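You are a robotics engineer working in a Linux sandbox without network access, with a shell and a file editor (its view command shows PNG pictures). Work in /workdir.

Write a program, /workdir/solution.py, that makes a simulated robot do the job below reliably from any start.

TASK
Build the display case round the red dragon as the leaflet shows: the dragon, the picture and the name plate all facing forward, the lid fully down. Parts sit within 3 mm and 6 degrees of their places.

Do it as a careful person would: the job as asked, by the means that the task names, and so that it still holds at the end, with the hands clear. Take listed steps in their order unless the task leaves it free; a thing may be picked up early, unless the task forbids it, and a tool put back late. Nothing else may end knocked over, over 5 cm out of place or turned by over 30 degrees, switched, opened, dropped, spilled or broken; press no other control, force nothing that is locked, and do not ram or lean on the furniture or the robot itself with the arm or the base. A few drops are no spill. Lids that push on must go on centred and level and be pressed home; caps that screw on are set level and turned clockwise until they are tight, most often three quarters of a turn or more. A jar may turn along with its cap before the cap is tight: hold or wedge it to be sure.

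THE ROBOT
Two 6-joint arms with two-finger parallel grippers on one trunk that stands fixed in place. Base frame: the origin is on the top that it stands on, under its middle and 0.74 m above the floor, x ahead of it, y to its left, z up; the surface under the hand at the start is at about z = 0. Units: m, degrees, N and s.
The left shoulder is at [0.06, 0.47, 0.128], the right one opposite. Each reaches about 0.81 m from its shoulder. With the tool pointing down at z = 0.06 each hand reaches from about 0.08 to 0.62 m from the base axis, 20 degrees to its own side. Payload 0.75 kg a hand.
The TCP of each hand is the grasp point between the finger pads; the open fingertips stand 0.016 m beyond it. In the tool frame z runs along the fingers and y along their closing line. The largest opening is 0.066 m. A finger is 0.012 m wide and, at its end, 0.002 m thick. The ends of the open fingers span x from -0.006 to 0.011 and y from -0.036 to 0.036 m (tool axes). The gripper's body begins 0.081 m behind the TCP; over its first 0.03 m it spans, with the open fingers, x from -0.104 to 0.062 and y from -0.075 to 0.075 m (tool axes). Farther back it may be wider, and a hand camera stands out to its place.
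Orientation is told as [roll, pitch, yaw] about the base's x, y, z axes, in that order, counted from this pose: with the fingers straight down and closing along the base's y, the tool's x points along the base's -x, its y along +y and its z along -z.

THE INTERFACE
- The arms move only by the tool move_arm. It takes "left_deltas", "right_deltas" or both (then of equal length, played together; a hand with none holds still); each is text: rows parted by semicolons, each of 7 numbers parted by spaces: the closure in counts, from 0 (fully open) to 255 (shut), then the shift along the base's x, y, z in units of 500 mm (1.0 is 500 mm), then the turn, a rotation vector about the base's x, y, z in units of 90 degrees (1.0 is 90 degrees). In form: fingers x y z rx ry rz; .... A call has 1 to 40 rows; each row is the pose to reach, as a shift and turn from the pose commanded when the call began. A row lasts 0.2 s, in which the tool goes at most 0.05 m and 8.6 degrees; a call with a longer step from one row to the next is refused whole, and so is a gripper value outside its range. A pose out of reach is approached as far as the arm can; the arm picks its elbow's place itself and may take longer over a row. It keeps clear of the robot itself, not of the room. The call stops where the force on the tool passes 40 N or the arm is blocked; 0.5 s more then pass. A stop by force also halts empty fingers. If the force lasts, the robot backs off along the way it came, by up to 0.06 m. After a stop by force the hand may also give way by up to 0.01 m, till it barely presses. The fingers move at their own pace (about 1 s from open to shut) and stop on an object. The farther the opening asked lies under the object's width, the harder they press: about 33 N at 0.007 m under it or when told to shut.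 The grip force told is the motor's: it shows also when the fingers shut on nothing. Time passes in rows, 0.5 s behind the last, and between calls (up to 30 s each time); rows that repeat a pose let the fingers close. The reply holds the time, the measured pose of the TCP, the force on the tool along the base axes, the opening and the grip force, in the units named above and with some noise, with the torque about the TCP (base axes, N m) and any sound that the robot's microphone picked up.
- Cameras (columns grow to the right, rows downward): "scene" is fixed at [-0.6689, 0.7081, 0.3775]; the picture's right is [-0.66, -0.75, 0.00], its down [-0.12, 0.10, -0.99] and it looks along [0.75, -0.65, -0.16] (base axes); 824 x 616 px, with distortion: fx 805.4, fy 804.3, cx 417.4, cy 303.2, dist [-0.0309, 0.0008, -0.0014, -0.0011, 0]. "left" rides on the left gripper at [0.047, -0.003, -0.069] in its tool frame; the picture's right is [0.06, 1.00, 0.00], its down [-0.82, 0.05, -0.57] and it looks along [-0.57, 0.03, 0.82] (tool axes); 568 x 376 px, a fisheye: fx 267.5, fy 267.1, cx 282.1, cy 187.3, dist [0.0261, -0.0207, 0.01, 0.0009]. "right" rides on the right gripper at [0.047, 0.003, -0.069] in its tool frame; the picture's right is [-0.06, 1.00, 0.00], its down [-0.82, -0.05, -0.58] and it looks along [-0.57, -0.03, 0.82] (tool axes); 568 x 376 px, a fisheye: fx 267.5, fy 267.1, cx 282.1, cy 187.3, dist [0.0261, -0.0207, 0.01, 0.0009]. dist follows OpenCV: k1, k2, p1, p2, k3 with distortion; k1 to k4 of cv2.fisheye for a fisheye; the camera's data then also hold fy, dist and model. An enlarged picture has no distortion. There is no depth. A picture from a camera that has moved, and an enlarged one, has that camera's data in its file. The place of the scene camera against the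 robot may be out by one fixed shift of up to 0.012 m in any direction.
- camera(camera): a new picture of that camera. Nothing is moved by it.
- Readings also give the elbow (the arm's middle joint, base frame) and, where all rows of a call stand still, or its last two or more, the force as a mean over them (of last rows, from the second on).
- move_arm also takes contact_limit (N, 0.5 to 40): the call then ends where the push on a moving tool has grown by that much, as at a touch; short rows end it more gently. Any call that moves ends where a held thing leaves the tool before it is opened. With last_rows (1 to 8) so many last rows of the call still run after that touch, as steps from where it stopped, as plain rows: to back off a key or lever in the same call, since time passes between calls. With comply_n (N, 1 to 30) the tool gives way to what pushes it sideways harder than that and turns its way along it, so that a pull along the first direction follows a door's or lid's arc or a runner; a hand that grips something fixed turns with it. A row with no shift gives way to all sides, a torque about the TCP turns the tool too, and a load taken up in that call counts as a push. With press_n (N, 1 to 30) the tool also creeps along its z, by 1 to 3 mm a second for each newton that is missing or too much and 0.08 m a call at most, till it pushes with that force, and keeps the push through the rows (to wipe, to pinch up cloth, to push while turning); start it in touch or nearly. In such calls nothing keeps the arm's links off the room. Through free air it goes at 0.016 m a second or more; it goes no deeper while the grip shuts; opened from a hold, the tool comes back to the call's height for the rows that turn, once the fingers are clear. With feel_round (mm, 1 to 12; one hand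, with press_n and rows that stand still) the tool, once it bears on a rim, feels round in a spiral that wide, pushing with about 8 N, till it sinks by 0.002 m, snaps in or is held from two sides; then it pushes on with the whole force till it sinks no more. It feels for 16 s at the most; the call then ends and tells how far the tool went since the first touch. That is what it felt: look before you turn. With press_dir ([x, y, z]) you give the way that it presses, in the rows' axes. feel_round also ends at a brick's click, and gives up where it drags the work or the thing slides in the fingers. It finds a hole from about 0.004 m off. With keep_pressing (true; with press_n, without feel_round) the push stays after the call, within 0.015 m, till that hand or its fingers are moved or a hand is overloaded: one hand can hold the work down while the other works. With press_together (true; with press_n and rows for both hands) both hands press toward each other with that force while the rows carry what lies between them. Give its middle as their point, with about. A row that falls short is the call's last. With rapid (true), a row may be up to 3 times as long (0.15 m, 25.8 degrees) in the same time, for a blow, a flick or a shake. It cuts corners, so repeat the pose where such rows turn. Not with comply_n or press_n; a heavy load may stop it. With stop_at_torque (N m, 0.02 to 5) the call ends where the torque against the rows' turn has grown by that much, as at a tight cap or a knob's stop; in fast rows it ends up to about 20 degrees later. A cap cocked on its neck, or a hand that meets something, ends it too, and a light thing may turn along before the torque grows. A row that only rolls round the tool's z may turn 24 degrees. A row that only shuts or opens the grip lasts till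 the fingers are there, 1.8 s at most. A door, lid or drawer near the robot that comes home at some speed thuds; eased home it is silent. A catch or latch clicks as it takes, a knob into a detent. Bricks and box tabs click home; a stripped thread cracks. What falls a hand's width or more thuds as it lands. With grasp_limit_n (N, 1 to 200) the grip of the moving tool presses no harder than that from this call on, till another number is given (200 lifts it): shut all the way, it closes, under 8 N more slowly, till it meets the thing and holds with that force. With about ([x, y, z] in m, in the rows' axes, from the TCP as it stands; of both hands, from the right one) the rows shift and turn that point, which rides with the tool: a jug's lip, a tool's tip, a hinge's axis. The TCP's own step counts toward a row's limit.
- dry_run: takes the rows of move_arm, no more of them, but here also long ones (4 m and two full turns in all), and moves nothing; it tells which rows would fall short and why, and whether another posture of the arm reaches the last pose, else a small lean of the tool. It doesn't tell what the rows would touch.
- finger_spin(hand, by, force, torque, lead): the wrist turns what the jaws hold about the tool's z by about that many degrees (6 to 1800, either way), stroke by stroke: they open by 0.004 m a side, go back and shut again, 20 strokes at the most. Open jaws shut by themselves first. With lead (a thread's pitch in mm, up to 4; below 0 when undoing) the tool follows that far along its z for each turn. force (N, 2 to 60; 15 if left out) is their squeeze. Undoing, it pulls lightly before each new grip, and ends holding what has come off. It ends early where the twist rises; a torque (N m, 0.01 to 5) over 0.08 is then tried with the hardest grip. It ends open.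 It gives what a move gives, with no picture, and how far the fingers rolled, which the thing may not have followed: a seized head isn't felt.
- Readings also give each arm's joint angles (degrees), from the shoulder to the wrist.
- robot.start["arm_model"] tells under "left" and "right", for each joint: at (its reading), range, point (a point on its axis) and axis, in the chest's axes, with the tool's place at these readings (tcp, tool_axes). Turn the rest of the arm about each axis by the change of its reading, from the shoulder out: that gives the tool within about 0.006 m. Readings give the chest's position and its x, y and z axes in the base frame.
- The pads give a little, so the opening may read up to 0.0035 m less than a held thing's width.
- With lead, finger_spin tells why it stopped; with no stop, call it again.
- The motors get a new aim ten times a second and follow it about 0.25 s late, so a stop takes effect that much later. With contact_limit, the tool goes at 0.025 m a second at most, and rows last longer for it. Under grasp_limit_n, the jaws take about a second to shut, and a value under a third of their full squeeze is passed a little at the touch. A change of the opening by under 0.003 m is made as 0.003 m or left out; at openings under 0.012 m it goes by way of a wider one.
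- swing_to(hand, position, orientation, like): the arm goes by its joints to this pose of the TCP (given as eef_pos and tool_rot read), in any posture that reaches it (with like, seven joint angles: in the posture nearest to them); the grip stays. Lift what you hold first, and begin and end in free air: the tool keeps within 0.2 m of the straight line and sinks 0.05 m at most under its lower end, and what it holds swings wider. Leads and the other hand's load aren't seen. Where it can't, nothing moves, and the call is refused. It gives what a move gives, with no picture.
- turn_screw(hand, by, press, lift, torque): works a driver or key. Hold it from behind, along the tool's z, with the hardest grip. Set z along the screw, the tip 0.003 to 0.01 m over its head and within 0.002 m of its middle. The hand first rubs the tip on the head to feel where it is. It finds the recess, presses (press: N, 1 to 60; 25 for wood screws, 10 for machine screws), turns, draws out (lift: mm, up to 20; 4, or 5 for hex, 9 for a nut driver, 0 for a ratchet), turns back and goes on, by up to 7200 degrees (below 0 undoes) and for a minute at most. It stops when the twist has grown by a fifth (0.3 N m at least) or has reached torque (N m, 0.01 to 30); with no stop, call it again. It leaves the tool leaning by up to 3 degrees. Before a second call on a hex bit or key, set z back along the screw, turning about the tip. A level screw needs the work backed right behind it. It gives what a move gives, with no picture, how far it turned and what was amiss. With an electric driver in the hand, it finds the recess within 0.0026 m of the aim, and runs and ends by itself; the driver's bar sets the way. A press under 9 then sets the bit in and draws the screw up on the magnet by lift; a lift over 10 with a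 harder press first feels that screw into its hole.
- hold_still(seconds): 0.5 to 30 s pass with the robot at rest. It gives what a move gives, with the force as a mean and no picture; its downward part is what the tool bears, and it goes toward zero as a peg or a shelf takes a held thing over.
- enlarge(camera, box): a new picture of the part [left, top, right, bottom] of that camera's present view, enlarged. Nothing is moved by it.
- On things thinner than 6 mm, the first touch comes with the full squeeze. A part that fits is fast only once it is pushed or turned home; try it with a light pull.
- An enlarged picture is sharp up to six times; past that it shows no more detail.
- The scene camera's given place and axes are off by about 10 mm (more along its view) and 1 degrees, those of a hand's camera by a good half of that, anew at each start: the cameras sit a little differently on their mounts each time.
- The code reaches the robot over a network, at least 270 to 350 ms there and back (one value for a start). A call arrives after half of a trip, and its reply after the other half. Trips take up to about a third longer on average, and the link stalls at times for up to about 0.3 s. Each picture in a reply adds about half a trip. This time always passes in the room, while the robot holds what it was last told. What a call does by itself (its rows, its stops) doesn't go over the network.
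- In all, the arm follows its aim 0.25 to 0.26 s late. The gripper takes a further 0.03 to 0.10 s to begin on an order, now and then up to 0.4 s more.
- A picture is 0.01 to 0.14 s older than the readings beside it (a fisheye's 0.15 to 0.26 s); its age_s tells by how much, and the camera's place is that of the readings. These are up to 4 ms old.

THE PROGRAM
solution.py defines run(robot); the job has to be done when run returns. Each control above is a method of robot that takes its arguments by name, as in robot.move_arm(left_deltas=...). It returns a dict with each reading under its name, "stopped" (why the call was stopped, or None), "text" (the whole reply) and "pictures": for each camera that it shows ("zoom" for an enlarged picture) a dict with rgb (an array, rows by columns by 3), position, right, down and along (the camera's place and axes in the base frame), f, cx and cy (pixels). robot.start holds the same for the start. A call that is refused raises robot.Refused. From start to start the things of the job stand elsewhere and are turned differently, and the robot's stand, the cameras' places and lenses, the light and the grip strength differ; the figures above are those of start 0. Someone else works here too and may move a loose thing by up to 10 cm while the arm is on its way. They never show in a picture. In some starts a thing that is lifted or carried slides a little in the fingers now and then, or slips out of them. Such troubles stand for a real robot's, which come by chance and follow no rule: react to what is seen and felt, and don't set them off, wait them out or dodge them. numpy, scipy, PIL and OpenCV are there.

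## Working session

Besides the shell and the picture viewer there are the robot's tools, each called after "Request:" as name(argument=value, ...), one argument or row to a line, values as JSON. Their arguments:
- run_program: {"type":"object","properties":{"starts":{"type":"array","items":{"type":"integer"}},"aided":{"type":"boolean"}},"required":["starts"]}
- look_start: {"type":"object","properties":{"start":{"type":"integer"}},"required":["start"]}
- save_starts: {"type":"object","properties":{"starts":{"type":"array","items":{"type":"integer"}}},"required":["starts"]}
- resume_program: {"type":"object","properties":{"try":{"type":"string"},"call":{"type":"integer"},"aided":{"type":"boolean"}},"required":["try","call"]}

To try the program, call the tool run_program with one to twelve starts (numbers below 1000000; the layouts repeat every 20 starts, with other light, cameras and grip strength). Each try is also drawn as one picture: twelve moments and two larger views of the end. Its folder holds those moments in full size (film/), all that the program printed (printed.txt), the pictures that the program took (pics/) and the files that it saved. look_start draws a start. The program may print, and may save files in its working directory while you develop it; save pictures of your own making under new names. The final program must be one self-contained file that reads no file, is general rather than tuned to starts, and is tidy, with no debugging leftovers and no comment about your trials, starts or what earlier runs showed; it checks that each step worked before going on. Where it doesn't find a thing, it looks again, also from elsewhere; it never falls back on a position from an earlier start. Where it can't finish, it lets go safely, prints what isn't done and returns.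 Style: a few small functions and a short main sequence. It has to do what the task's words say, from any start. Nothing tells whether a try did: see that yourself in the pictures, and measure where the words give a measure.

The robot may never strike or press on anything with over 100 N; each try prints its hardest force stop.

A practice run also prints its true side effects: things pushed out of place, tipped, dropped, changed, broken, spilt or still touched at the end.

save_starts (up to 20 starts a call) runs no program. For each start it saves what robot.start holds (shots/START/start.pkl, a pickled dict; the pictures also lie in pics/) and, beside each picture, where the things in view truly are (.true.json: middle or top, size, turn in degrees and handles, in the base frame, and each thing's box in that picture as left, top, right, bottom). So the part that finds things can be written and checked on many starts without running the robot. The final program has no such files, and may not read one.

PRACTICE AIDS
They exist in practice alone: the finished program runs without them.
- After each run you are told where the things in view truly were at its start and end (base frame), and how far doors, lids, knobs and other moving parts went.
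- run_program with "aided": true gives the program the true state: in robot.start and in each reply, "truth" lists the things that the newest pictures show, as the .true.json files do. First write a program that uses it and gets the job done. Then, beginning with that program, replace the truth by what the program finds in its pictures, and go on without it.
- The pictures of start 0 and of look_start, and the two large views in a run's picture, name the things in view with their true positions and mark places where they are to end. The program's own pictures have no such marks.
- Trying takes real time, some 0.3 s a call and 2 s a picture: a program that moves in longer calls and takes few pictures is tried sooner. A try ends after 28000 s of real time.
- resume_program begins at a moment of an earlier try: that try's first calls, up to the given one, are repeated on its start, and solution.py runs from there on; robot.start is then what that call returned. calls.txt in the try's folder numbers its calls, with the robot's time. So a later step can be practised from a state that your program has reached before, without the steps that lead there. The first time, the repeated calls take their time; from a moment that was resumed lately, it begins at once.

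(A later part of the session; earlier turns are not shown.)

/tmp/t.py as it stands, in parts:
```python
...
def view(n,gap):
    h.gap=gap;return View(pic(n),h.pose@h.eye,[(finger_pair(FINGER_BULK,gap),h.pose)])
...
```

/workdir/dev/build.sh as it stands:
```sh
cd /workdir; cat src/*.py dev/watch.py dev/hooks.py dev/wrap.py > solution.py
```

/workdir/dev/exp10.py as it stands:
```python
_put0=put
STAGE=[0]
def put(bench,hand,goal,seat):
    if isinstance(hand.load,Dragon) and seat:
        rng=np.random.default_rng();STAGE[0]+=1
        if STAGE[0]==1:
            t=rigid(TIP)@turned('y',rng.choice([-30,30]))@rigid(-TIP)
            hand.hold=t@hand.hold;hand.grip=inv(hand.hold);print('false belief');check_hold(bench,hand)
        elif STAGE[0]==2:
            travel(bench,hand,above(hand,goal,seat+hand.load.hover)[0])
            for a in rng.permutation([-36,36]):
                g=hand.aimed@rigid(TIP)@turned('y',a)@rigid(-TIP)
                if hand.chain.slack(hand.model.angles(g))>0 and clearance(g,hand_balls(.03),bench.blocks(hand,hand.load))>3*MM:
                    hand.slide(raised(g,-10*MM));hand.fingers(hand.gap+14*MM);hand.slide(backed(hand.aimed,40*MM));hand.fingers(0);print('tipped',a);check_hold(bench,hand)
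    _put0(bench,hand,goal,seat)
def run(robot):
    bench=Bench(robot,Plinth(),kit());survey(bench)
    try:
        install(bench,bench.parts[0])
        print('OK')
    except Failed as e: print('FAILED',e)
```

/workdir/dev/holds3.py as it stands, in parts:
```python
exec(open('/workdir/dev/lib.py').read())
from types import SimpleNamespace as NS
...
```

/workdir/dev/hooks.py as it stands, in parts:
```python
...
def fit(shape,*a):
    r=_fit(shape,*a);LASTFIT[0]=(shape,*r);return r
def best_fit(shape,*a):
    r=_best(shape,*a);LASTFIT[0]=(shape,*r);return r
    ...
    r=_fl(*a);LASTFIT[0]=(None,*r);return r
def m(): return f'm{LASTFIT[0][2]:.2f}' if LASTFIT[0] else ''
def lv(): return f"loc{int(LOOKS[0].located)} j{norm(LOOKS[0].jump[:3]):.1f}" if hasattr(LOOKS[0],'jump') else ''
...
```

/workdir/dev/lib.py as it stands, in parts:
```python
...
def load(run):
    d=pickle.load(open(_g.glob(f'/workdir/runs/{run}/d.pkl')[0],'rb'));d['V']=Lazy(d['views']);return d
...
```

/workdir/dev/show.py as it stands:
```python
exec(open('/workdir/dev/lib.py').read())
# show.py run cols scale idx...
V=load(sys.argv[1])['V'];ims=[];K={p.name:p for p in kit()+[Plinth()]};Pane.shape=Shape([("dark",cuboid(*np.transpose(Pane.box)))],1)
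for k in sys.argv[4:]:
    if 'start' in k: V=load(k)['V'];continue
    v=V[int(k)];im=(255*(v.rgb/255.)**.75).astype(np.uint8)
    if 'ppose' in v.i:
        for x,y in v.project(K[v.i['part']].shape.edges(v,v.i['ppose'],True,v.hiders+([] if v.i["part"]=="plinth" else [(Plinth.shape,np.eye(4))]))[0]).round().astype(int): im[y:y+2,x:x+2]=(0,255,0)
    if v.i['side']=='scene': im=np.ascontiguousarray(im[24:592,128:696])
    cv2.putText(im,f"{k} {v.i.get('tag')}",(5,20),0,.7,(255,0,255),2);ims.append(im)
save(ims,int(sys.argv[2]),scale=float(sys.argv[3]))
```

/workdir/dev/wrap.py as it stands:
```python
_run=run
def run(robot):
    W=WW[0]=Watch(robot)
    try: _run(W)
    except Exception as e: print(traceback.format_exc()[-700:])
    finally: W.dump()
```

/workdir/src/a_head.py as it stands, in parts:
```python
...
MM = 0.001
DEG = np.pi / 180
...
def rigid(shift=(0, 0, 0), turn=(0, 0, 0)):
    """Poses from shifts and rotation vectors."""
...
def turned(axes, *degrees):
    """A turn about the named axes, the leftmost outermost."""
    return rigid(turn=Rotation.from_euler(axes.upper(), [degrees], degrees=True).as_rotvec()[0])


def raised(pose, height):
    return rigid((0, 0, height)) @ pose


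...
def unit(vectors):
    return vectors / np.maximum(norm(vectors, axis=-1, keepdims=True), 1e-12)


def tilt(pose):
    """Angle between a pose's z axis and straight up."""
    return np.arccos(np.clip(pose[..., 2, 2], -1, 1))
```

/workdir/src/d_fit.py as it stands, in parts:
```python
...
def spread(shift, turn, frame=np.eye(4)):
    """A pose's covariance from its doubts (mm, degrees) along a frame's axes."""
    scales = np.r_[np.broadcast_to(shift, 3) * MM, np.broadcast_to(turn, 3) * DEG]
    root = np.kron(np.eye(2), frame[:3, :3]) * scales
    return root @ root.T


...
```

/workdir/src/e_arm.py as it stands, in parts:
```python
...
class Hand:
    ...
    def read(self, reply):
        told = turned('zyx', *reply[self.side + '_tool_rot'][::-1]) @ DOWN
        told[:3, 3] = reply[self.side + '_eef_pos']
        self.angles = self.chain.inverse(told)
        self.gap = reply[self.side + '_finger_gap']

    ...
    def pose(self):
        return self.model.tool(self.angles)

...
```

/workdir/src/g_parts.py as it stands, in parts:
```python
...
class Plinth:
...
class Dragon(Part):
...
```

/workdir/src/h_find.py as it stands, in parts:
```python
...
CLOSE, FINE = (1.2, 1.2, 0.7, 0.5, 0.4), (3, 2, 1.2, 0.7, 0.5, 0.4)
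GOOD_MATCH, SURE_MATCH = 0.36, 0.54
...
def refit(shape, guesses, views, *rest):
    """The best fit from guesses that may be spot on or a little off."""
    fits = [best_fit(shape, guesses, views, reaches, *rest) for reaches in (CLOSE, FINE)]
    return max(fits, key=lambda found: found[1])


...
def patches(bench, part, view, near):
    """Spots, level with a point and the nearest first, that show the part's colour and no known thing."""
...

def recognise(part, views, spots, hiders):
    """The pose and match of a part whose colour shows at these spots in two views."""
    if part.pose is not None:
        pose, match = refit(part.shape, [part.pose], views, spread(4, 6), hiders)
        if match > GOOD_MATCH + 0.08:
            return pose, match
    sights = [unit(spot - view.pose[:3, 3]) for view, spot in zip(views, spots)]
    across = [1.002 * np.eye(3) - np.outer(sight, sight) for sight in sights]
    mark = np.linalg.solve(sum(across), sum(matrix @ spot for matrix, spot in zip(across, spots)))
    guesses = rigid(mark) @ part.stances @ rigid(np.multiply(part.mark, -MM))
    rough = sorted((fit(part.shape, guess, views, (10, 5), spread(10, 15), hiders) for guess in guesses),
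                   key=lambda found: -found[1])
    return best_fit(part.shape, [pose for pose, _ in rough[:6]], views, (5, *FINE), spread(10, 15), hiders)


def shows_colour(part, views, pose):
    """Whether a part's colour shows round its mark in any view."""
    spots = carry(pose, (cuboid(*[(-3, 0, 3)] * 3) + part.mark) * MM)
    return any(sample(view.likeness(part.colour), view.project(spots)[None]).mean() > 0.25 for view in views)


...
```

Request:
run_program(
  starts=[6,3,10,14,17],
  aided=true,
)

```text
start 6: the program ran to its end; ended at 306 s after 165 calls; force stops 0; side effects: none; picture: runs/059_start6/film.png
truly, at the start (base frame, m): dragon figurine middle [0.077, -0.108, 0.044], turned -108.0 degrees; name plate middle [0.133, -0.176, 0.02], turned -66.0 degrees; backdrop panel middle [0.329, 0.23, 0.058], turned -90.0 degrees; acrylic pane middle [0.269, 0.23, 0.058], turned -90.0 degrees; acrylic pane middle [0.209, 0.23, 0.058], turned -90.0 degrees; acrylic pane middle [0.149, 0.23, 0.058], turned -90.0 degrees; case lid middle [0.259, -0.153, 0.025], turned -99.0 degrees; display case leaflet middle [0.505, 0.026, 0.133], turned -90.0 degrees; case plinth middle [0.236, 0.045, 0.073], turned -90.0 degrees; work board middle [0.24, 0.045, 0.016], turned -90.0 degrees
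truly, at the end (base frame, m): dragon figurine middle [0.251, 0.044, 0.075], turned -90.0 degrees; name plate middle [0.133, -0.176, 0.02], turned -66.0 degrees; backdrop panel middle [0.329, 0.23, 0.058], turned -90.0 degrees; acrylic pane middle [0.269, 0.23, 0.058], turned -90.0 degrees; acrylic pane middle [0.209, 0.23, 0.058], turned -90.0 degrees; acrylic pane middle [0.149, 0.23, 0.058], turned -90.0 degrees; case lid middle [0.259, -0.153, 0.025], turned -99.0 degrees; case plinth middle [0.236, 0.045, 0.073], turned -90.0 degrees; work board middle [0.24, 0.045, 0.016], turned -90.0 degrees; display case leaflet middle [0.505, 0.026, 0.133], turned -90.0 degrees
false belief
Trying again: the dragon sits askew in the fingers.
tipped -36
Trying again: the dragon is not in the fingers.
OK

start 3: the program ran to its end; ended at 331 s after 183 calls; force stops 0; side effects: none; picture: runs/059_start3/film.png
truly, at the start (base frame, m): dragon figurine middle [0.203, -0.027, 0.049], turned 2.0 degrees; name plate middle [0.254, -0.161, 0.02], turned -117.0 degrees; backdrop panel middle [0.429, 0.18, 0.058], turned -90.0 degrees; acrylic pane middle [0.369, 0.18, 0.058], turned -90.0 degrees; acrylic pane middle [0.309, 0.18, 0.058], turned -90.0 degrees; acrylic pane middle [0.249, 0.18, 0.058], turned -90.0 degrees; case lid middle [0.395, -0.19, 0.025], turned -90.0 degrees; case plinth middle [0.336, -0.005, 0.073], turned -90.0 degrees; work board middle [0.34, -0.005, 0.016], turned -90.0 degrees; display case leaflet middle [0.6, -0.005, 0.133], turned -90.0 degrees
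truly, at the end (base frame, m): dragon figurine middle [0.35, -0.007, 0.075], turned -91.0 degrees; name plate middle [0.254, -0.161, 0.02], turned -117.0 degrees; backdrop panel middle [0.429, 0.18, 0.058], turned -90.0 degrees; acrylic pane middle [0.369, 0.18, 0.058], turned -90.0 degrees; acrylic pane middle [0.309, 0.18, 0.058], turned -90.0 degrees; acrylic pane middle [0.249, 0.18, 0.058], turned -90.0 degrees; case lid middle [0.395, -0.19, 0.025], turned -90.0 degrees; case plinth middle [0.336, -0.005, 0.073], turned -90.0 degrees; work board middle [0.34, -0.005, 0.016], turned -90.0 degrees; display case leaflet middle [0.6, -0.005, 0.133], turned -90.0 degrees
false belief
Trying again: the dragon sits askew in the fingers.
tipped 36
Trying again: the dragon is not in the fingers.
OK

start 10: the program ran to its end; ended at 372 s after 178 calls; force stops 0; side effects: none; picture: runs/059_start10/film.png
truly, at the start (base frame, m): dragon figurine middle [0.233, -0.068, 0.049], turned -117.0 degrees; name plate middle [0.423, -0.232, 0.02], turned 170.0 degrees; backdrop panel middle [0.429, 0.23, 0.058], turned -90.0 degrees; acrylic pane middle [0.369, 0.23, 0.058], turned -90.0 degrees; acrylic pane middle [0.309, 0.23, 0.058], turned -90.0 degrees; acrylic pane middle [0.249, 0.23, 0.058], turned -90.0 degrees; case lid middle [0.403, -0.123, 0.025], turned -13.0 degrees; case plinth middle [0.336, 0.045, 0.073], turned -90.0 degrees; work board middle [0.34, 0.045, 0.016], turned -90.0 degrees; display case leaflet middle [0.6, 0.045, 0.133], turned -90.0 degrees
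truly, at the end (base frame, m): dragon figurine middle [0.352, 0.044, 0.075], turned -90.0 degrees; name plate middle [0.423, -0.232, 0.02], turned 170.0 degrees; backdrop panel middle [0.429, 0.23, 0.058], turned -90.0 degrees; acrylic pane middle [0.369, 0.23, 0.058], turned -90.0 degrees; acrylic pane middle [0.309, 0.23, 0.058], turned -90.0 degrees; acrylic pane middle [0.249, 0.23, 0.058], turned -90.0 degrees; case lid middle [0.403, -0.123, 0.025], turned -13.0 degrees; case plinth middle [0.336, 0.045, 0.073], turned -90.0 degrees; work board middle [0.34, 0.045, 0.016], turned -90.0 degrees; display case leaflet middle [0.6, 0.045, 0.133], turned -90.0 degrees
false belief
Trying again: the dragon sits askew in the fingers.
tipped -36
Trying again: the dragon is not in the fingers.
OK

start 14: the program ran to its end; ended at 394 s after 219 calls; force stops 0; side effects: none; picture: runs/059_start14/film.png
truly, at the start (base frame, m): dragon figurine middle [0.328, -0.284, 0.049], turned -107.0 degrees; name plate middle [0.134, -0.223, 0.02], turned -150.0 degrees; backdrop panel middle [0.329, 0.18, 0.058], turned -90.0 degrees; acrylic pane middle [0.269, 0.18, 0.058], turned -90.0 degrees; acrylic pane middle [0.209, 0.18, 0.058], turned -90.0 degrees; acrylic pane middle [0.149, 0.18, 0.058], turned -90.0 degrees; case lid middle [0.271, -0.165, 0.025], turned 88.0 degrees; display case leaflet middle [0.505, 0.043, 0.133], turned -89.0 degrees; case plinth middle [0.236, -0.005, 0.073], turned -90.0 degrees; work board middle [0.24, -0.005, 0.016], turned -90.0 degrees
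truly, at the end (base frame, m): dragon figurine middle [0.251, -0.006, 0.075], turned -89.0 degrees; name plate middle [0.134, -0.223, 0.02], turned -150.0 degrees; backdrop panel middle [0.329, 0.18, 0.058], turned -90.0 degrees; acrylic pane middle [0.269, 0.18, 0.058], turned -90.0 degrees; acrylic pane middle [0.209, 0.18, 0.058], turned -90.0 degrees; acrylic pane middle [0.149, 0.18, 0.058], turned -90.0 degrees; case lid middle [0.271, -0.165, 0.025], turned 88.0 degrees; case plinth middle [0.236, -0.005, 0.073], turned -90.0 degrees; work board middle [0.24, -0.005, 0.016], turned -90.0 degrees; display case leaflet middle [0.505, 0.043, 0.133], turned -89.0 degrees
false belief
Trying again: the dragon sits askew in the fingers.
tipped -36
Trying again: the dragon is not in the fingers.
OK

start 17: the program ran to its end; ended at 403 s after 180 calls; force stops 0; side effects: none; picture: runs/059_start17/film.png
truly, at the start (base frame, m): dragon figurine middle [0.103, -0.027, 0.049], turned -83.0 degrees; name plate middle [0.114, 0.115, 0.02], turned -143.0 degrees; backdrop panel middle [0.329, 0.23, 0.058], turned -90.0 degrees; acrylic pane middle [0.269, 0.23, 0.058], turned -90.0 degrees; acrylic pane middle [0.209, 0.23, 0.058], turned -90.0 degrees; acrylic pane middle [0.149, 0.23, 0.058], turned -90.0 degrees; case lid middle [0.264, -0.099, 0.025], turned 0.0 degrees; display case leaflet middle [0.499, 0.062, 0.133], turned -88.0 degrees; case plinth middle [0.236, 0.045, 0.073], turned -90.0 degrees; work board middle [0.24, 0.045, 0.016], turned -90.0 degrees
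truly, at the end (base frame, m): dragon figurine middle [0.256, 0.044, 0.08], turned -91.0 degrees; name plate middle [0.114, 0.115, 0.02], turned -143.0 degrees; backdrop panel middle [0.329, 0.23, 0.058], turned -90.0 degrees; acrylic pane middle [0.269, 0.23, 0.058], turned -90.0 degrees; acrylic pane middle [0.209, 0.23, 0.058], turned -90.0 degrees; acrylic pane middle [0.149, 0.23, 0.058], turned -90.0 degrees; case lid middle [0.264, -0.099, 0.025], turned 0.0 degrees; case plinth middle [0.236, 0.045, 0.073], turned -90.0 degrees; work board middle [0.24, 0.045, 0.016], turned -90.0 degrees; display case leaflet middle [0.499, 0.062, 0.133], turned -88.0 degrees
false belief
Trying again: the dragon sits askew in the fingers.
Trying again: the dragon is no longer where it was.
tipped 36
Trying again: the dragon is not in the fingers.
FAILED the dragon was not found
```

```bash
cd /workdir; sh dev/lg 059_start17 | grep -v -e settle -e travel | tail -42 | cut -c1-170; ls runs/059_start17 runs/059_start17/film
```

```text
 locate c45 v26 name plate [-125.9 69.7 8 0 -0 -53.2]
 inspect c53 v30 lid True [23 -145 39] m0.80 [24 -144 8 0 -0 0.2] 
 locate c53 v30 lid [24 -144 8 0 -0 0.2]
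 choose_move c53 v30 dragon left [-7 0 48 0 -5 0] 0.012 [9.9 0.2 34 -0 -0 0.1] 0.004
 L c56 v31 loc1 j0.7 m0.71 [-137.9 -71 7.9 0 0.1 6.8] 
 L c61 v32 loc1 j0.7 m0.71 [-137.9 -71 7.9 0 0.2 6.8] 
 L c64 v33 loc1 j0.1 m0.71 [-137.9 -71 7.9 0 0.2 6.8] 
 H c67 v34 loc1 j0.3 m0.72 at [-137.3 -69.7 28.7 0.5 -0.4 6.9] tip [-5.6 -0.1 46.9] gap 11.2 
 pick c67 v34
 H RAISED Failed('the dragon sits askew in the fingers') call 68 v 35
 H c69 v36 loc1 j0.0 m0.72 at [-137.3 -69.7 28.6 0.4 -0.4 6.9] tip [-5.6 -0 46.9] gap 11.2 
 H c71 v37 loc1 j0.2 m0.71 at [-138.1 -70.1 28.3 0.2 0.1 6.7] tip [-5.6 -0 46.9] gap 11.2 
 headroom c71 v37 0
 H c74 v38 loc1 j0.0 m0.71 at [-137.2 -70.2 27.1 -0.2 0.2 7.2] tip [-5.6 -0 46.9] gap 11.2 
 lower c79 v38 0.7,0.2,0.3@13.1 0.5,-0.1,0.2@9.4 0.4,-0.6,0.2@6.5 0.1,-0.6,0.1@3.1
 put c82 v38
 inspect c86 v40 dragon True [-139 -71 43] m0.73 [-137.8 -71.7 8 -0 0 6.7] 
 locate c86 v40 dragon [-137.8 -71.7 8 -0 0 6.7]
 inspect c90 v42 plinth True [10 0 36] m0.60 [-0.1 -0.1 -0 0 -0 -0.1] 
 locate c90 v42 plinth [-0.1 -0.1 -0 0 -0 -0.1]
 choose_move c90 v42 dragon left [-7 0 48 0 -5 0] 0.012 [9.9 -0.1 34 0 -0 -0.1] 0.004
 L RAISED Failed('the dragon is no longer where it was') call 92 v 43
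 pick RAISED Failed('the dragon is no longer where it was') call 92 v 43
 inspect c96 v45 dragon True [-139 -72 43] m0.69 [-75.7 -137.8 8 -0 0 -6.2] 
 locate c96 v45 dragon [-75.7 -137.8 8 -0 0 -6.2]
 inspect c100 v47 plinth True [10 -0 36] m0.53 [0.3 0.2 -0 -0 0 0.1] 
 locate c100 v47 plinth [0.3 0.2 -0 -0 0 0.1]
 choose_move c100 v47 dragon right [-7 0 48 0 -0 180] 0.012 [10.3 0.3 34 -0 0 0.1] 0.004
 L c103 v48 loc1 j0.5 m0.75 [-75.8 -137.9 8 -0.1 0.2 -6.2] 
 L c108 v49 loc1 j0.3 m0.74 [-75.8 -137.9 8 -0.1 0.2 -6.2] 
 L c111 v50 loc1 j0.5 m0.75 [-75.8 -137.9 8 -0.1 0.2 -6.2] 
 H c114 v51 loc1 j0.3 m0.78 at [-76.7 -139.4 32.1 -0.5 0.6 -6.5] tip [-6 0 46.3] gap 11.2 
 pick c114 v51
 H RAISED Failed('the dragon is not in the fingers') call 119 v 51
 inspect c125 v53 dragon False [-77 -138 43] m0.25 [-89.4 -126.8 144.7 105.1 -1.2 93.3] 
 inspect c133 v57 dragon False [21 8 43] m0.20 [34.6 -4.5 -1.6 -8.8 10.5 131.9] 
 inspect c145 v63 dragon False [18 0 43] m0.23 [13.1 -12.1 27 -7.5 -4.9 -8 ] 
 inspect c154 v67 dragon False [17 15 43] m0.21 [35.5 3 16.8 -3.7 13 147.7] 
 inspect c163 v71 dragon False [2 -14 43] m0.19 [-4.6 -8.2 12.9 -6.7 15.4 -15.5] 
 inspect c170 v75 dragon False [38 -27 43] m0.33 [24.1 -5.6 31.5 -5.4 -13.7 1.2] 
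 inspect c177 v79 dragon False [13 -1 43] m0.21 [5.3 -16.7 15.7 7.4 15.6 117 ] 
 locate RAISED Failed('the dragon was not found') call 180 v 81
runs/059_start17:
calls.txt
d.pkl
film
film.png
log.txt
pics
printed.txt
solution.py

runs/059_start17/film:
00_0s.png
01_22s.png
02_55s.png
03_76s.png
04_100s.png
05_129s.png
06_154s.png
07_195s.png
08_234s.png
09_282s.png
10_357s.png
11_403s.png
```

```bash
cd /workdir && python dev/show.py 059_start17 3 0.7 56 57 62 63 74 75
```

```text
(no output)
```

View /tmp/a.png

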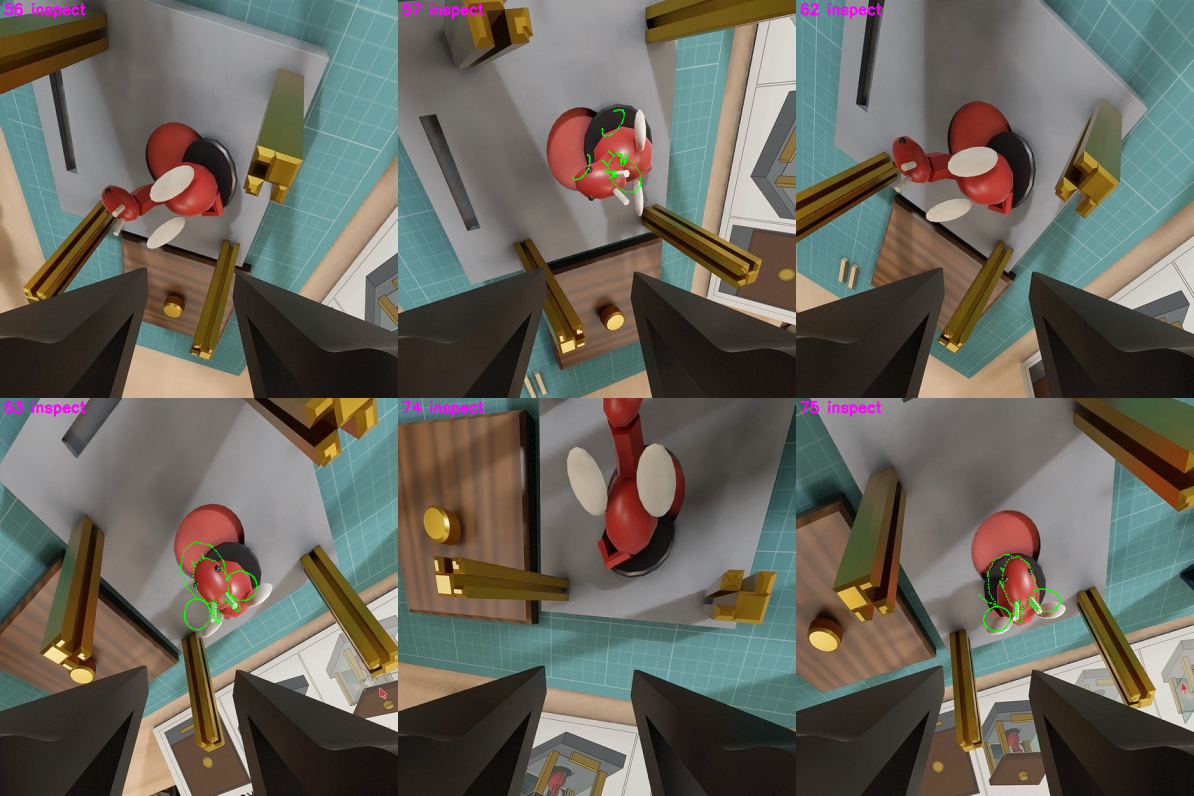

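```bash
cd /workdir && cat > dev/lean17.py <<'E'
exec(open('/workdir/dev/lib.py').read())
from types import SimpleNamespace as NS
d=load('059_start17');part=Dragon();pl=Plinth()
b=NS(known=lambda *a:[pl]);H=[(Plinth.shape,np.eye(4))]
def rec2(part,views,spots,hiders):
    sights = [unit(spot - view.pose[:3, 3]) for view, spot in zip(views, spots)]
    across = [1.002 * np.eye(3) - np.outer(sight, sight) for sight in sights]
    mark = np.linalg.solve(sum(across), sum(matrix @ spot for matrix, spot in zip(across, spots)))
    out=[]
    for lift in (0,20):
        guesses = raised(rigid(mark),lift*MM) @ part.stances @ rigid(np.multiply(part.mark, -MM))
        rough = sorted((fit(part.shape, guess, views, (10, 5), spread(10, 15), hiders) for guess in guesses),key=lambda found: -found[1])
        p,m=best_fit(part.shape, [pose for pose, _ in rough[:6]], views, (5, *FINE), spread(10, 15), hiders)
        p2,m2=fit(part.shape,p,views,(10,5,*FINE),spread(10,15),hiders)
        out+=[round(m,2),round(m2,2)]
    return mark/MM,np.array(out),round(tilt(p2)/DEG)
S0=Dragon.stances
for k,s in ((57,(21,8,43)),(63,(18,0,43)),(67,(17,15,43)),(71,(2,-14,43)),(75,(38,-27,43)),(79,(13,-1,43))):
    V=[d['V'][k-1],d['V'][k]];spots=[np.array(s)*MM]
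    for v in V: spots.append((patches(b,part,v,spots[-1])+spots[-1:])[0])
    for S in (S0,S0+[turned('zy',y,-30) for y in range(0,360,30)]):
        part.stances=S;t=time.time();print(k,len(S),*rec2(part,V,spots[1:],H),round(time.time()-t))
E
OMP_NUM_THREADS=1 python dev/lean17.py
```

```text
57 60 [16.2  -1.49 43.09] [0.21 0.22 0.74 0.74] 24 4
57 72 [16.2  -1.49 43.09] [0.21 0.22 0.74 0.74] 24 4
63 60 [ 8.69 -0.39 55.84] [0.21 0.75 0.75 0.75] 24 4
63 72 [ 8.69 -0.39 55.84] [0.75 0.75 0.75 0.75] 24 4
67 60 [18.28  0.04 48.26] [0.22 0.23 0.74 0.74] 24 4
67 72 [18.28  0.04 48.26] [0.22 0.23 0.74 0.74] 24 4
71 60 [ 7.94 -0.12 56.51] [0.2  0.2  0.75 0.75] 24 4
71 72 [ 7.94 -0.12 56.51] [0.2  0.19 0.75 0.75] 24 5
75 60 [ 9.48 -3.53 52.89] [0.29 0.77 0.77 0.77] 24 4
75 72 [ 9.48 -3.53 52.89] [0.77 0.77 0.77 0.77] 24 4
79 60 [ 2.19 -6.26 47.76] [0.21 0.21 0.75 0.75] 24 4
79 72 [ 2.19 -6.26 47.76] [0.27 0.22 0.75 0.75] 24 4
```

```bash
cd /workdir && python - <<'E'
s=open('src/h_find.py').read()
a=s.index('def recognise('); b=s.index('def shows_colour(')
s=s[:a]+'''def fit_stances(part, views, mark, hiders):
    """The best fit of a part in any of its stances, with its mark near a point."""
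    guesses = rigid(mark) @ part.stances @ rigid(np.multiply(part.mark, -MM))
    rough = sorted((fit(part.shape, guess, views, (10, 5), spread(10, 15), hiders) for guess in guesses),
                   key=lambda found: -found[1])
    return best_fit(part.shape, [pose for pose, _ in rough[:6]], views, (5, *FINE), spread(10, 15), hiders)


def recognise(part, views, spots, hiders):
    """The pose and match of a part whose colour shows at these spots in two views."""
    if part.pose is not None:
        pose, match = refit(part.shape, [part.pose], views, spread(4, 6), hiders)
        if match > GOOD_MATCH + 0.08:
            return pose, match
    sights = [unit(spot - view.pose[:3, 3]) for view, spot in zip(views, spots)]
    across = [1.002 * np.eye(3) - np.outer(sight, sight) for sight in sights]
    mark = np.linalg.solve(sum(across), sum(matrix @ spot for matrix, spot in zip(across, spots)))
    found = fit_stances(part, views, mark, hiders)
    if found[1] > SURE_MATCH:
        return found
    # A like colour beneath the part makes its mark seem lower than it is.
    higher = fit_stances(part, views, mark + (0, 0, 20 * MM), hiders)
    return higher if higher[1] > SURE_MATCH else found


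'''+s[b:]
open('src/h_find.py','w').write(s)
s=open('dev/hooks.py').read()
s=s.replace("def m():","_rc=recognise\ndef recognise(*a):\n    r=_rc(*a);LASTFIT[0]=(None,*r);return r\ndef m():",1)
open('dev/hooks.py','w').write(s)
E
cat src/*.py dev/watch.py dev/hooks.py dev/exp10.py dev/wrap.py > solution.py; python -c "import solution"; rm -f log.txt
for s in 6 3 10 14; do echo == $s; sh dev/lg 059_start$s | grep -e 'choose_move' -e RAISED -e 'locate.*dragon' | cut -c1-150; done
```

```text
== 6
 locate c27 v16 dragon [-153.8 -151.2 4.8 4 -12.4 -18.6]
 choose_move c51 v30 dragon right [-7 0 48 0 -5 0] 0.012 [10 0.1 34 0 -0 0 ] 0.004
 H RAISED Failed('the dragon sits askew in the fingers') call 65 v 35
 locate c83 v40 dragon [-155.3 -150.8 4.7 4.1 -11.8 -19.1]
 choose_move c88 v42 dragon right [-7 0 48 0 -5 0] 0.012 [10.1 0.2 34 0 -0 0 ] 0.004
 H RAISED Failed('the dragon is not in the fingers') call 105 v 46
 locate c123 v54 dragon [33.6 -0.5 42.9 -2.3 -26 3.3]
 choose_move c127 v56 dragon left [-7 0 48 0 -0 180] 0.012 [10 0.2 34 0 0 0 ] 0.004
 locate c161 v65 dragon [10.5 0.4 33.8 -0.2 0.3 -0.1]
== 3
 locate c27 v16 dragon [-137.8 -22.9 8 -0 0 92.5]
 choose_move c61 v36 dragon right [-7 0 48 0 -0 180] 0.012 [10 -0 34 -0 -0 -0] 0.004
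 H RAISED Failed('the dragon sits askew in the fingers') call 77 v 41
 locate c95 v46 dragon [-138.4 -22.5 8 0 0 92.7]
 choose_move c99 v48 dragon right [-7 0 48 0 -0 180] 0.012 [10 0 34 -0 -0 0] 0.004
 H RAISED Failed('the dragon is not in the fingers') call 116 v 52
 locate c140 v64 dragon [34.8 0.6 37.9 0 0.2 -0.7]
 choose_move c144 v66 dragon left [-7 0 48 0 -10 0] 0.012 [10.1 0 34 -0 0 -0 ] 0.004
 locate c179 v75 dragon [9.7 -0.5 33.8 0.1 0.1 -1 ]
== 10
 locate c27 v16 dragon [-106.9 -112.1 8 0 0 -26.7]
 choose_move c56 v32 dragon left [-7 0 48 0 -5 0] 0.012 [10 0.2 34 -0 0 0 ] 0.004
 H RAISED Failed('the dragon sits askew in the fingers') call 71 v 37
 locate c89 v42 dragon [-105.9 -111 8 0 0 -26.3]
 choose_move c94 v44 dragon left [-7 0 48 0 -5 0] 0.012 [10 0.2 34 -0 -0 0.1] 0.004
 H RAISED Failed('the dragon is not in the fingers') call 114 v 48
 locate c134 v56 dragon [37.1 2.4 38.1 0.2 0.2 -2.2]
 choose_move c139 v58 dragon left [-7 0 48 0 -5 0] 0.012 [10 0.2 34 -0 -0 0 ] 0.004
 locate c174 v67 dragon [11.4 0.1 33.9 -0.2 0.1 -0.1]
== 14
 locate c27 v16 dragon [87.1 -278 8 0 0 -16.9]
 choose_move c51 v30 dragon right [-7 0 48 0 -0 180] 0.012 [10.3 0.4 34 -0 0 -0 ] 0.004
 H RAISED Failed('the dragon sits askew in the fingers') call 67 v 35
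 locate c85 v40 dragon [86.5 -277.5 8 -0 0 -17.2]
 choose_move c89 v42 dragon right [-7 0 48 0 -0 180] 0.012 [10 -0 34 -0 -0 0.1] 0.004
 H RAISED Failed('the dragon is not in the fingers') call 105 v 46
 locate c120 v54 dragon [11.6 14.9 57.1 -120.4 77.8 -121.7]
 choose_move c124 v56 dragon left [5.5 1.3 25.4 180 70 20 ] 0.03 [-105 -80 29 180 82 120] 0.0
 locate c157 v64 dragon [-103.1 -79.2 28.5 -144.6 79.5 156.8]
 choose_move c161 v66 dragon right [-7 0 48 0 -55 0] 0.012 [10.1 -0.4 34 0 0 0 ] 0.004
 locate c215 v76 dragon [10.2 -0.1 33.8 -0.1 0.1 0.7]
```

Request:
run_program(
  starts=[17,12,7,4],
  aided=true,
)

```text
start 17: the program ran to its end; ended at 336 s after 164 calls; force stops 0; side effects: none; picture: runs/060_start17/film.png
truly, at the start (base frame, m): dragon figurine middle [0.103, -0.027, 0.049], turned -83.0 degrees; name plate middle [0.114, 0.115, 0.02], turned -143.0 degrees; backdrop panel middle [0.329, 0.23, 0.058], turned -90.0 degrees; acrylic pane middle [0.269, 0.23, 0.058], turned -90.0 degrees; acrylic pane middle [0.209, 0.23, 0.058], turned -90.0 degrees; acrylic pane middle [0.149, 0.23, 0.058], turned -90.0 degrees; case lid middle [0.264, -0.099, 0.025], turned 0.0 degrees; display case leaflet middle [0.499, 0.062, 0.133], turned -88.0 degrees; case plinth middle [0.236, 0.045, 0.073], turned -90.0 degrees; work board middle [0.24, 0.045, 0.016], turned -90.0 degrees
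truly, at the end (base frame, m): dragon figurine middle [0.25, 0.044, 0.075], turned -91.0 degrees; name plate middle [0.114, 0.115, 0.02], turned -143.0 degrees; backdrop panel middle [0.329, 0.23, 0.058], turned -90.0 degrees; acrylic pane middle [0.269, 0.23, 0.058], turned -90.0 degrees; acrylic pane middle [0.209, 0.23, 0.058], turned -90.0 degrees; acrylic pane middle [0.149, 0.23, 0.058], turned -90.0 degrees; case lid middle [0.264, -0.099, 0.025], turned 0.0 degrees; case plinth middle [0.236, 0.045, 0.073], turned -90.0 degrees; work board middle [0.24, 0.045, 0.016], turned -90.0 degrees; display case leaflet middle [0.499, 0.062, 0.133], turned -88.0 degrees
false belief
Trying again: the dragon sits askew in the fingers.
tipped 36
Trying again: the dragon is not in the fingers.
OK

start 12: the program ran to its end; ended at 557 s after 234 calls; force stops 0; side effects: none; picture: runs/060_start12/film.png
truly, at the start (base frame, m): dragon figurine middle [0.154, -0.16, 0.049], turned 48.0 degrees; name plate middle [0.242, -0.152, 0.02], turned -56.0 degrees; backdrop panel middle [0.379, 0.23, 0.058], turned -90.0 degrees; acrylic pane middle [0.319, 0.23, 0.058], turned -90.0 degrees; acrylic pane middle [0.259, 0.23, 0.058], turned -90.0 degrees; acrylic pane middle [0.199, 0.23, 0.058], turned -90.0 degrees; case lid middle [0.342, -0.18, 0.025], turned 97.0 degrees; case plinth middle [0.286, 0.045, 0.073], turned -90.0 degrees; work board middle [0.29, 0.045, 0.016], turned -90.0 degrees; display case leaflet middle [0.554, 0.092, 0.133], turned -90.0 degrees
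truly, at the end (base frame, m): dragon figurine middle [0.317, 0.045, 0.079], turned -88.0 degrees; name plate middle [0.242, -0.152, 0.02], turned -56.0 degrees; backdrop panel middle [0.379, 0.23, 0.058], turned -90.0 degrees; acrylic pane middle [0.319, 0.23, 0.058], turned -90.0 degrees; acrylic pane middle [0.259, 0.23, 0.058], turned -90.0 degrees; acrylic pane middle [0.199, 0.23, 0.058], turned -90.0 degrees; case lid middle [0.342, -0.18, 0.025], turned 97.0 degrees; case plinth middle [0.286, 0.045, 0.073], turned -90.0 degrees; work board middle [0.29, 0.045, 0.016], turned -90.0 degrees; display case leaflet middle [0.554, 0.092, 0.133], turned -90.0 degrees
false belief
Trying again: the dragon sits askew in the fingers.
tipped -36
Trying again: the dragon is not in the fingers.
Trying again: no hand can move the dragon from where it is.
Trying again: no hand can move the dragon from where it is.
Trying again: no hand can move the dragon from where it is.
Trying again: no hand can move the dragon from where it is.
FAILED no hand can move the dragon from where it is

start 7: the program ran to its end; ended at 294 s after 160 calls; force stops 0; side effects: none; picture: runs/060_start7/film.png
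truly, at the start (base frame, m): dragon figurine middle [0.167, -0.288, 0.049], turned -11.0 degrees; name plate middle [0.218, -0.201, 0.02], turned -174.0 degrees; backdrop panel middle [0.379, 0.08, 0.058], turned -90.0 degrees; acrylic pane middle [0.319, 0.08, 0.058], turned -90.0 degrees; acrylic pane middle [0.259, 0.08, 0.058], turned -90.0 degrees; acrylic pane middle [0.199, 0.08, 0.058], turned -90.0 degrees; case lid middle [0.366, -0.327, 0.025], turned -168.0 degrees; case plinth middle [0.286, -0.105, 0.073], turned -90.0 degrees; work board middle [0.29, -0.105, 0.016], turned -90.0 degrees; display case leaflet middle [0.556, -0.116, 0.133], turned -91.0 degrees
truly, at the end (base frame, m): dragon figurine middle [0.301, -0.106, 0.075], turned -90.0 degrees; name plate middle [0.218, -0.201, 0.02], turned -174.0 degrees; backdrop panel middle [0.379, 0.08, 0.058], turned -90.0 degrees; acrylic pane middle [0.319, 0.08, 0.058], turned -90.0 degrees; acrylic pane middle [0.259, 0.08, 0.058], turned -90.0 degrees; acrylic pane middle [0.199, 0.08, 0.058], turned -90.0 degrees; case lid middle [0.366, -0.327, 0.025], turned -168.0 degrees; case plinth middle [0.286, -0.105, 0.073], turned -90.0 degrees; work board middle [0.29, -0.105, 0.016], turned -90.0 degrees; display case leaflet middle [0.556, -0.116, 0.133], turned -91.0 degrees
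false belief
Trying again: the dragon sits askew in the fingers.
tipped -36
Trying again: the dragon is not in the fingers.
OK

start 4: the program ran to its end; ended at 285 s after 159 calls; force stops 0; side effects: none; picture: runs/060_start4/film.png
truly, at the start (base frame, m): dragon figurine middle [0.208, -0.172, 0.049], turned 117.0 degrees; name plate middle [0.258, -0.205, 0.02], turned -81.0 degrees; backdrop panel middle [0.429, 0.13, 0.058], turned -90.0 degrees; acrylic pane middle [0.369, 0.13, 0.058], turned -90.0 degrees; acrylic pane middle [0.309, 0.13, 0.058], turned -90.0 degrees; acrylic pane middle [0.249, 0.13, 0.058], turned -90.0 degrees; case lid middle [0.381, -0.267, 0.025], turned -171.0 degrees; case plinth middle [0.336, -0.055, 0.073], turned -90.0 degrees; work board middle [0.34, -0.055, 0.016], turned -90.0 degrees; display case leaflet middle [0.6, -0.058, 0.133], turned -90.0 degrees
truly, at the end (base frame, m): dragon figurine middle [0.351, -0.055, 0.075], turned -90.0 degrees; name plate middle [0.258, -0.205, 0.02], turned -81.0 degrees; backdrop panel middle [0.429, 0.13, 0.058], turned -90.0 degrees; acrylic pane middle [0.369, 0.13, 0.058], turned -90.0 degrees; acrylic pane middle [0.309, 0.13, 0.058], turned -90.0 degrees; acrylic pane middle [0.249, 0.13, 0.058], turned -90.0 degrees; case lid middle [0.381, -0.267, 0.025], turned -171.0 degrees; case plinth middle [0.336, -0.055, 0.073], turned -90.0 degrees; work board middle [0.34, -0.055, 0.016], turned -90.0 degrees; display case leaflet middle [0.6, -0.058, 0.133], turned -90.0 degrees
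false belief
Trying again: the dragon sits askew in the fingers.
tipped 36
Trying again: the dragon is not in the fingers.
OK
```

```bash
cd /workdir; sh dev/lg 060_start12 | grep -e 'choose_move' -e RAISED -e 'locate' | cut -c1-150 | head -14; cat dev/mock.py
```

```text
 locate c19 v12 plinth [0.2 0.1 -0 0 0 0.2]
 locate c27 v16 dragon [-136 -205.9 8 0 0 137.7]
 locate c37 v22 name plate [-47.8 -196.8 8 0 0 34 ]
 locate c48 v28 lid [52.1 -225 8 0 -0 6.6]
 choose_move c48 v28 dragon right [-7 0 48 0 -10 0] 0.012 [10.2 0.1 34 0 0 0.2] 0.004
 H RAISED Failed('the dragon sits askew in the fingers') call 62 v 33
 locate c80 v38 dragon [-134.7 -205.2 8 0 0 137.7]
 locate c85 v40 plinth [0.1 0.3 -0 -0 -0 0.1]
 choose_move c85 v40 dragon right [-7 0 48 0 -10 0] 0.012 [10.1 0.3 34 -0 -0 0.1] 0.004
 H RAISED Failed('the dragon is not in the fingers') call 102 v 44
 locate c116 v50 dragon [-15.7 -9.1 18.2 -137.3 -70.4 -23.6]
 locate c120 v52 plinth [0 0.1 -0 0 -0 -0.1]
 choose_move RAISED Failed('no hand can move the dragon from where it is') call 120 v 52
 locate c206 v96 dragon [19.3 31.3 22.8 177.4 60 88.3]
exec(open('/workdir/dev/lib.py').read())
import json
class R: pass
def mock(s):
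    r=R();r.start=pickle.load(open(f'/workdir/shots/{s}/start.pkl','rb'))
    T=json.load(open(f'/workdir/shots/{s}/pics/000_scene.true.json'))['things']
    B=np.array([t for t in T if t['name']=='work board'][0]['centre'])*[1,1,0]
    b=Bench(r,Plinth(),kit())
    for h in b.hands: h.model.base=rigid(-B)
    for p,n,nm,cen in ((b.parts[0],'figurine','dragon figurine',40.5),(b.parts[1],'plate','name plate',12),(b.parts[-1],'lid','case lid',16.5)):
        t=[t for t in T if t['name']==nm][0];p.pose=rigid(t['centre']-B)@turned('z',t['yaw']+90)@rigid((0,0,-cen*MM))
        if t['tilt']>5:
            try: Q=pickle.load(open(f'/tmp/P_{n}_{s}.pkl','rb'))
            except Exception: continue
            if n=='plate':
                S=[Q@rigid((0,0,.012))@turned('zx',a,c)@rigid((0,0,-.012)) for a in (0,180) for c in (0,180)]
                Q=max(S,key=lambda q:q[:3,1]@p.pose[:3,1]-abs(tilt(q)/DEG-t['tilt'])/30)
            p.pose=Q
    return b
if __name__=='__main__':
  for s in map(int,sys.argv[1:]):
    b=mock(s);o=[f'{s}:']
    for p in b.parts:
        for k in range(4):
            t0=time.time()
            try: h,g,w,goal,seat=choose_move(b,p)
            except Failed as e: o.append(p.name[:2]+' FAIL');p.pose=p.places[0];break
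            o.append(f"{p.name[:2]}:{h.side[0]}w{w/MM:.0f}l{180-tilt(g)/DEG:.0f}"+('' if seat else f'->{(goal[:2,3]/MM).round()}')+(f' {time.time()-t0:.0f}s' if time.time()-t0>2 else ''))
            p.pose=goal
            if seat: break
    print(*o,flush=True)
```

```bash
cd /workdir && sh dev/lg 060_start12 | grep -e 'inspect.*dragon' | cut -c1-150 | tail -n +2 | head -24; python dev/show.py 060_start12 4 0.6 49 50 95 96
```

```text
 inspect c80 v38 dragon True [-135 -207 43] m0.64 [-134.7 -205.2 8 0 0 137.7] 
 inspect c108 v46 dragon False [-134 -206 43] m0.14 [-97.6 -204.9 55.6 177.4 -57.9 -178.2] 
 inspect c116 v50 dragon True [5 -18 43] m0.00 [-15.7 -9.1 18.2 -137.3 -70.4 -23.6] 
 inspect c124 v54 dragon False [16 3 8] m0.19 [-3 24.3 39.7 95 11 22.2] 
 inspect c131 v58 dragon False [1 -2 43] m0.24 [-9.4 6.3 19.9 -34.2 -80.1 177.4] 
 inspect c135 v60 dragon False [29 1 43] m0.24 [8.5 -10 -5.3 2.5 3.2 -17.7] 
 inspect c144 v64 dragon False [7 -18 43] m0.26 [4.2 23.5 18.9 -158.4 77.7 127.2] 
 inspect c148 v66 dragon False [37 25 43] m0.21 [9.2 -0 -2.8 10.7 8.2 -68.1] 
 inspect c155 v70 dragon False [-1 1 43] m0.20 [-16.2 5 26.1 -96.9 -17.3 -109.1] 
 inspect c159 v72 dragon False [43 0 43] m0.24 [4.7 -9.6 -5.2 2.7 2.2 -16.3] 
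 inspect c168 v76 dragon False [1 -9 43] m0.25 [-14.2 -20.3 21.1 114.4 2.1 113.3] 
 inspect c172 v78 dragon False [29 33 43] m0.23 [9.4 -6.9 0.9 4.3 2.8 -70.5] 
 inspect c181 v82 dragon False [4 -16 43] m0.21 [50.3 6.5 32.7 148.2 79.2 11.6] 
 inspect c188 v86 dragon False [40 1 43] m0.24 [4.6 -7.4 -6.6 4.5 4.3 -17 ] 
 inspect c195 v90 dragon False [18 1 43] m0.24 [-1.1 19.8 29.3 -96.4 11.8 -168.9] 
 inspect c202 v94 dragon False [1 9 43] m0.21 [-1.3 24.7 44.9 -151 -65.9 -105.9] 
 inspect c206 v96 dragon True [24 -37 43] m0.38 [18.8 31 22.8 177.4 60 88.8] 
 inspect c214 v100 dragon True [20 0 7] m0.60 [19.5 32.6 22.7 167.9 55.3 84.6] 
 inspect c222 v104 dragon True [24 3 4] m0.60 [19.7 33.2 23.1 166.2 52.6 84.1] 
 inspect c230 v108 dragon True [25 5 4] m0.52 [20.2 33.4 23.9 163.3 51.5 82.3] 
```

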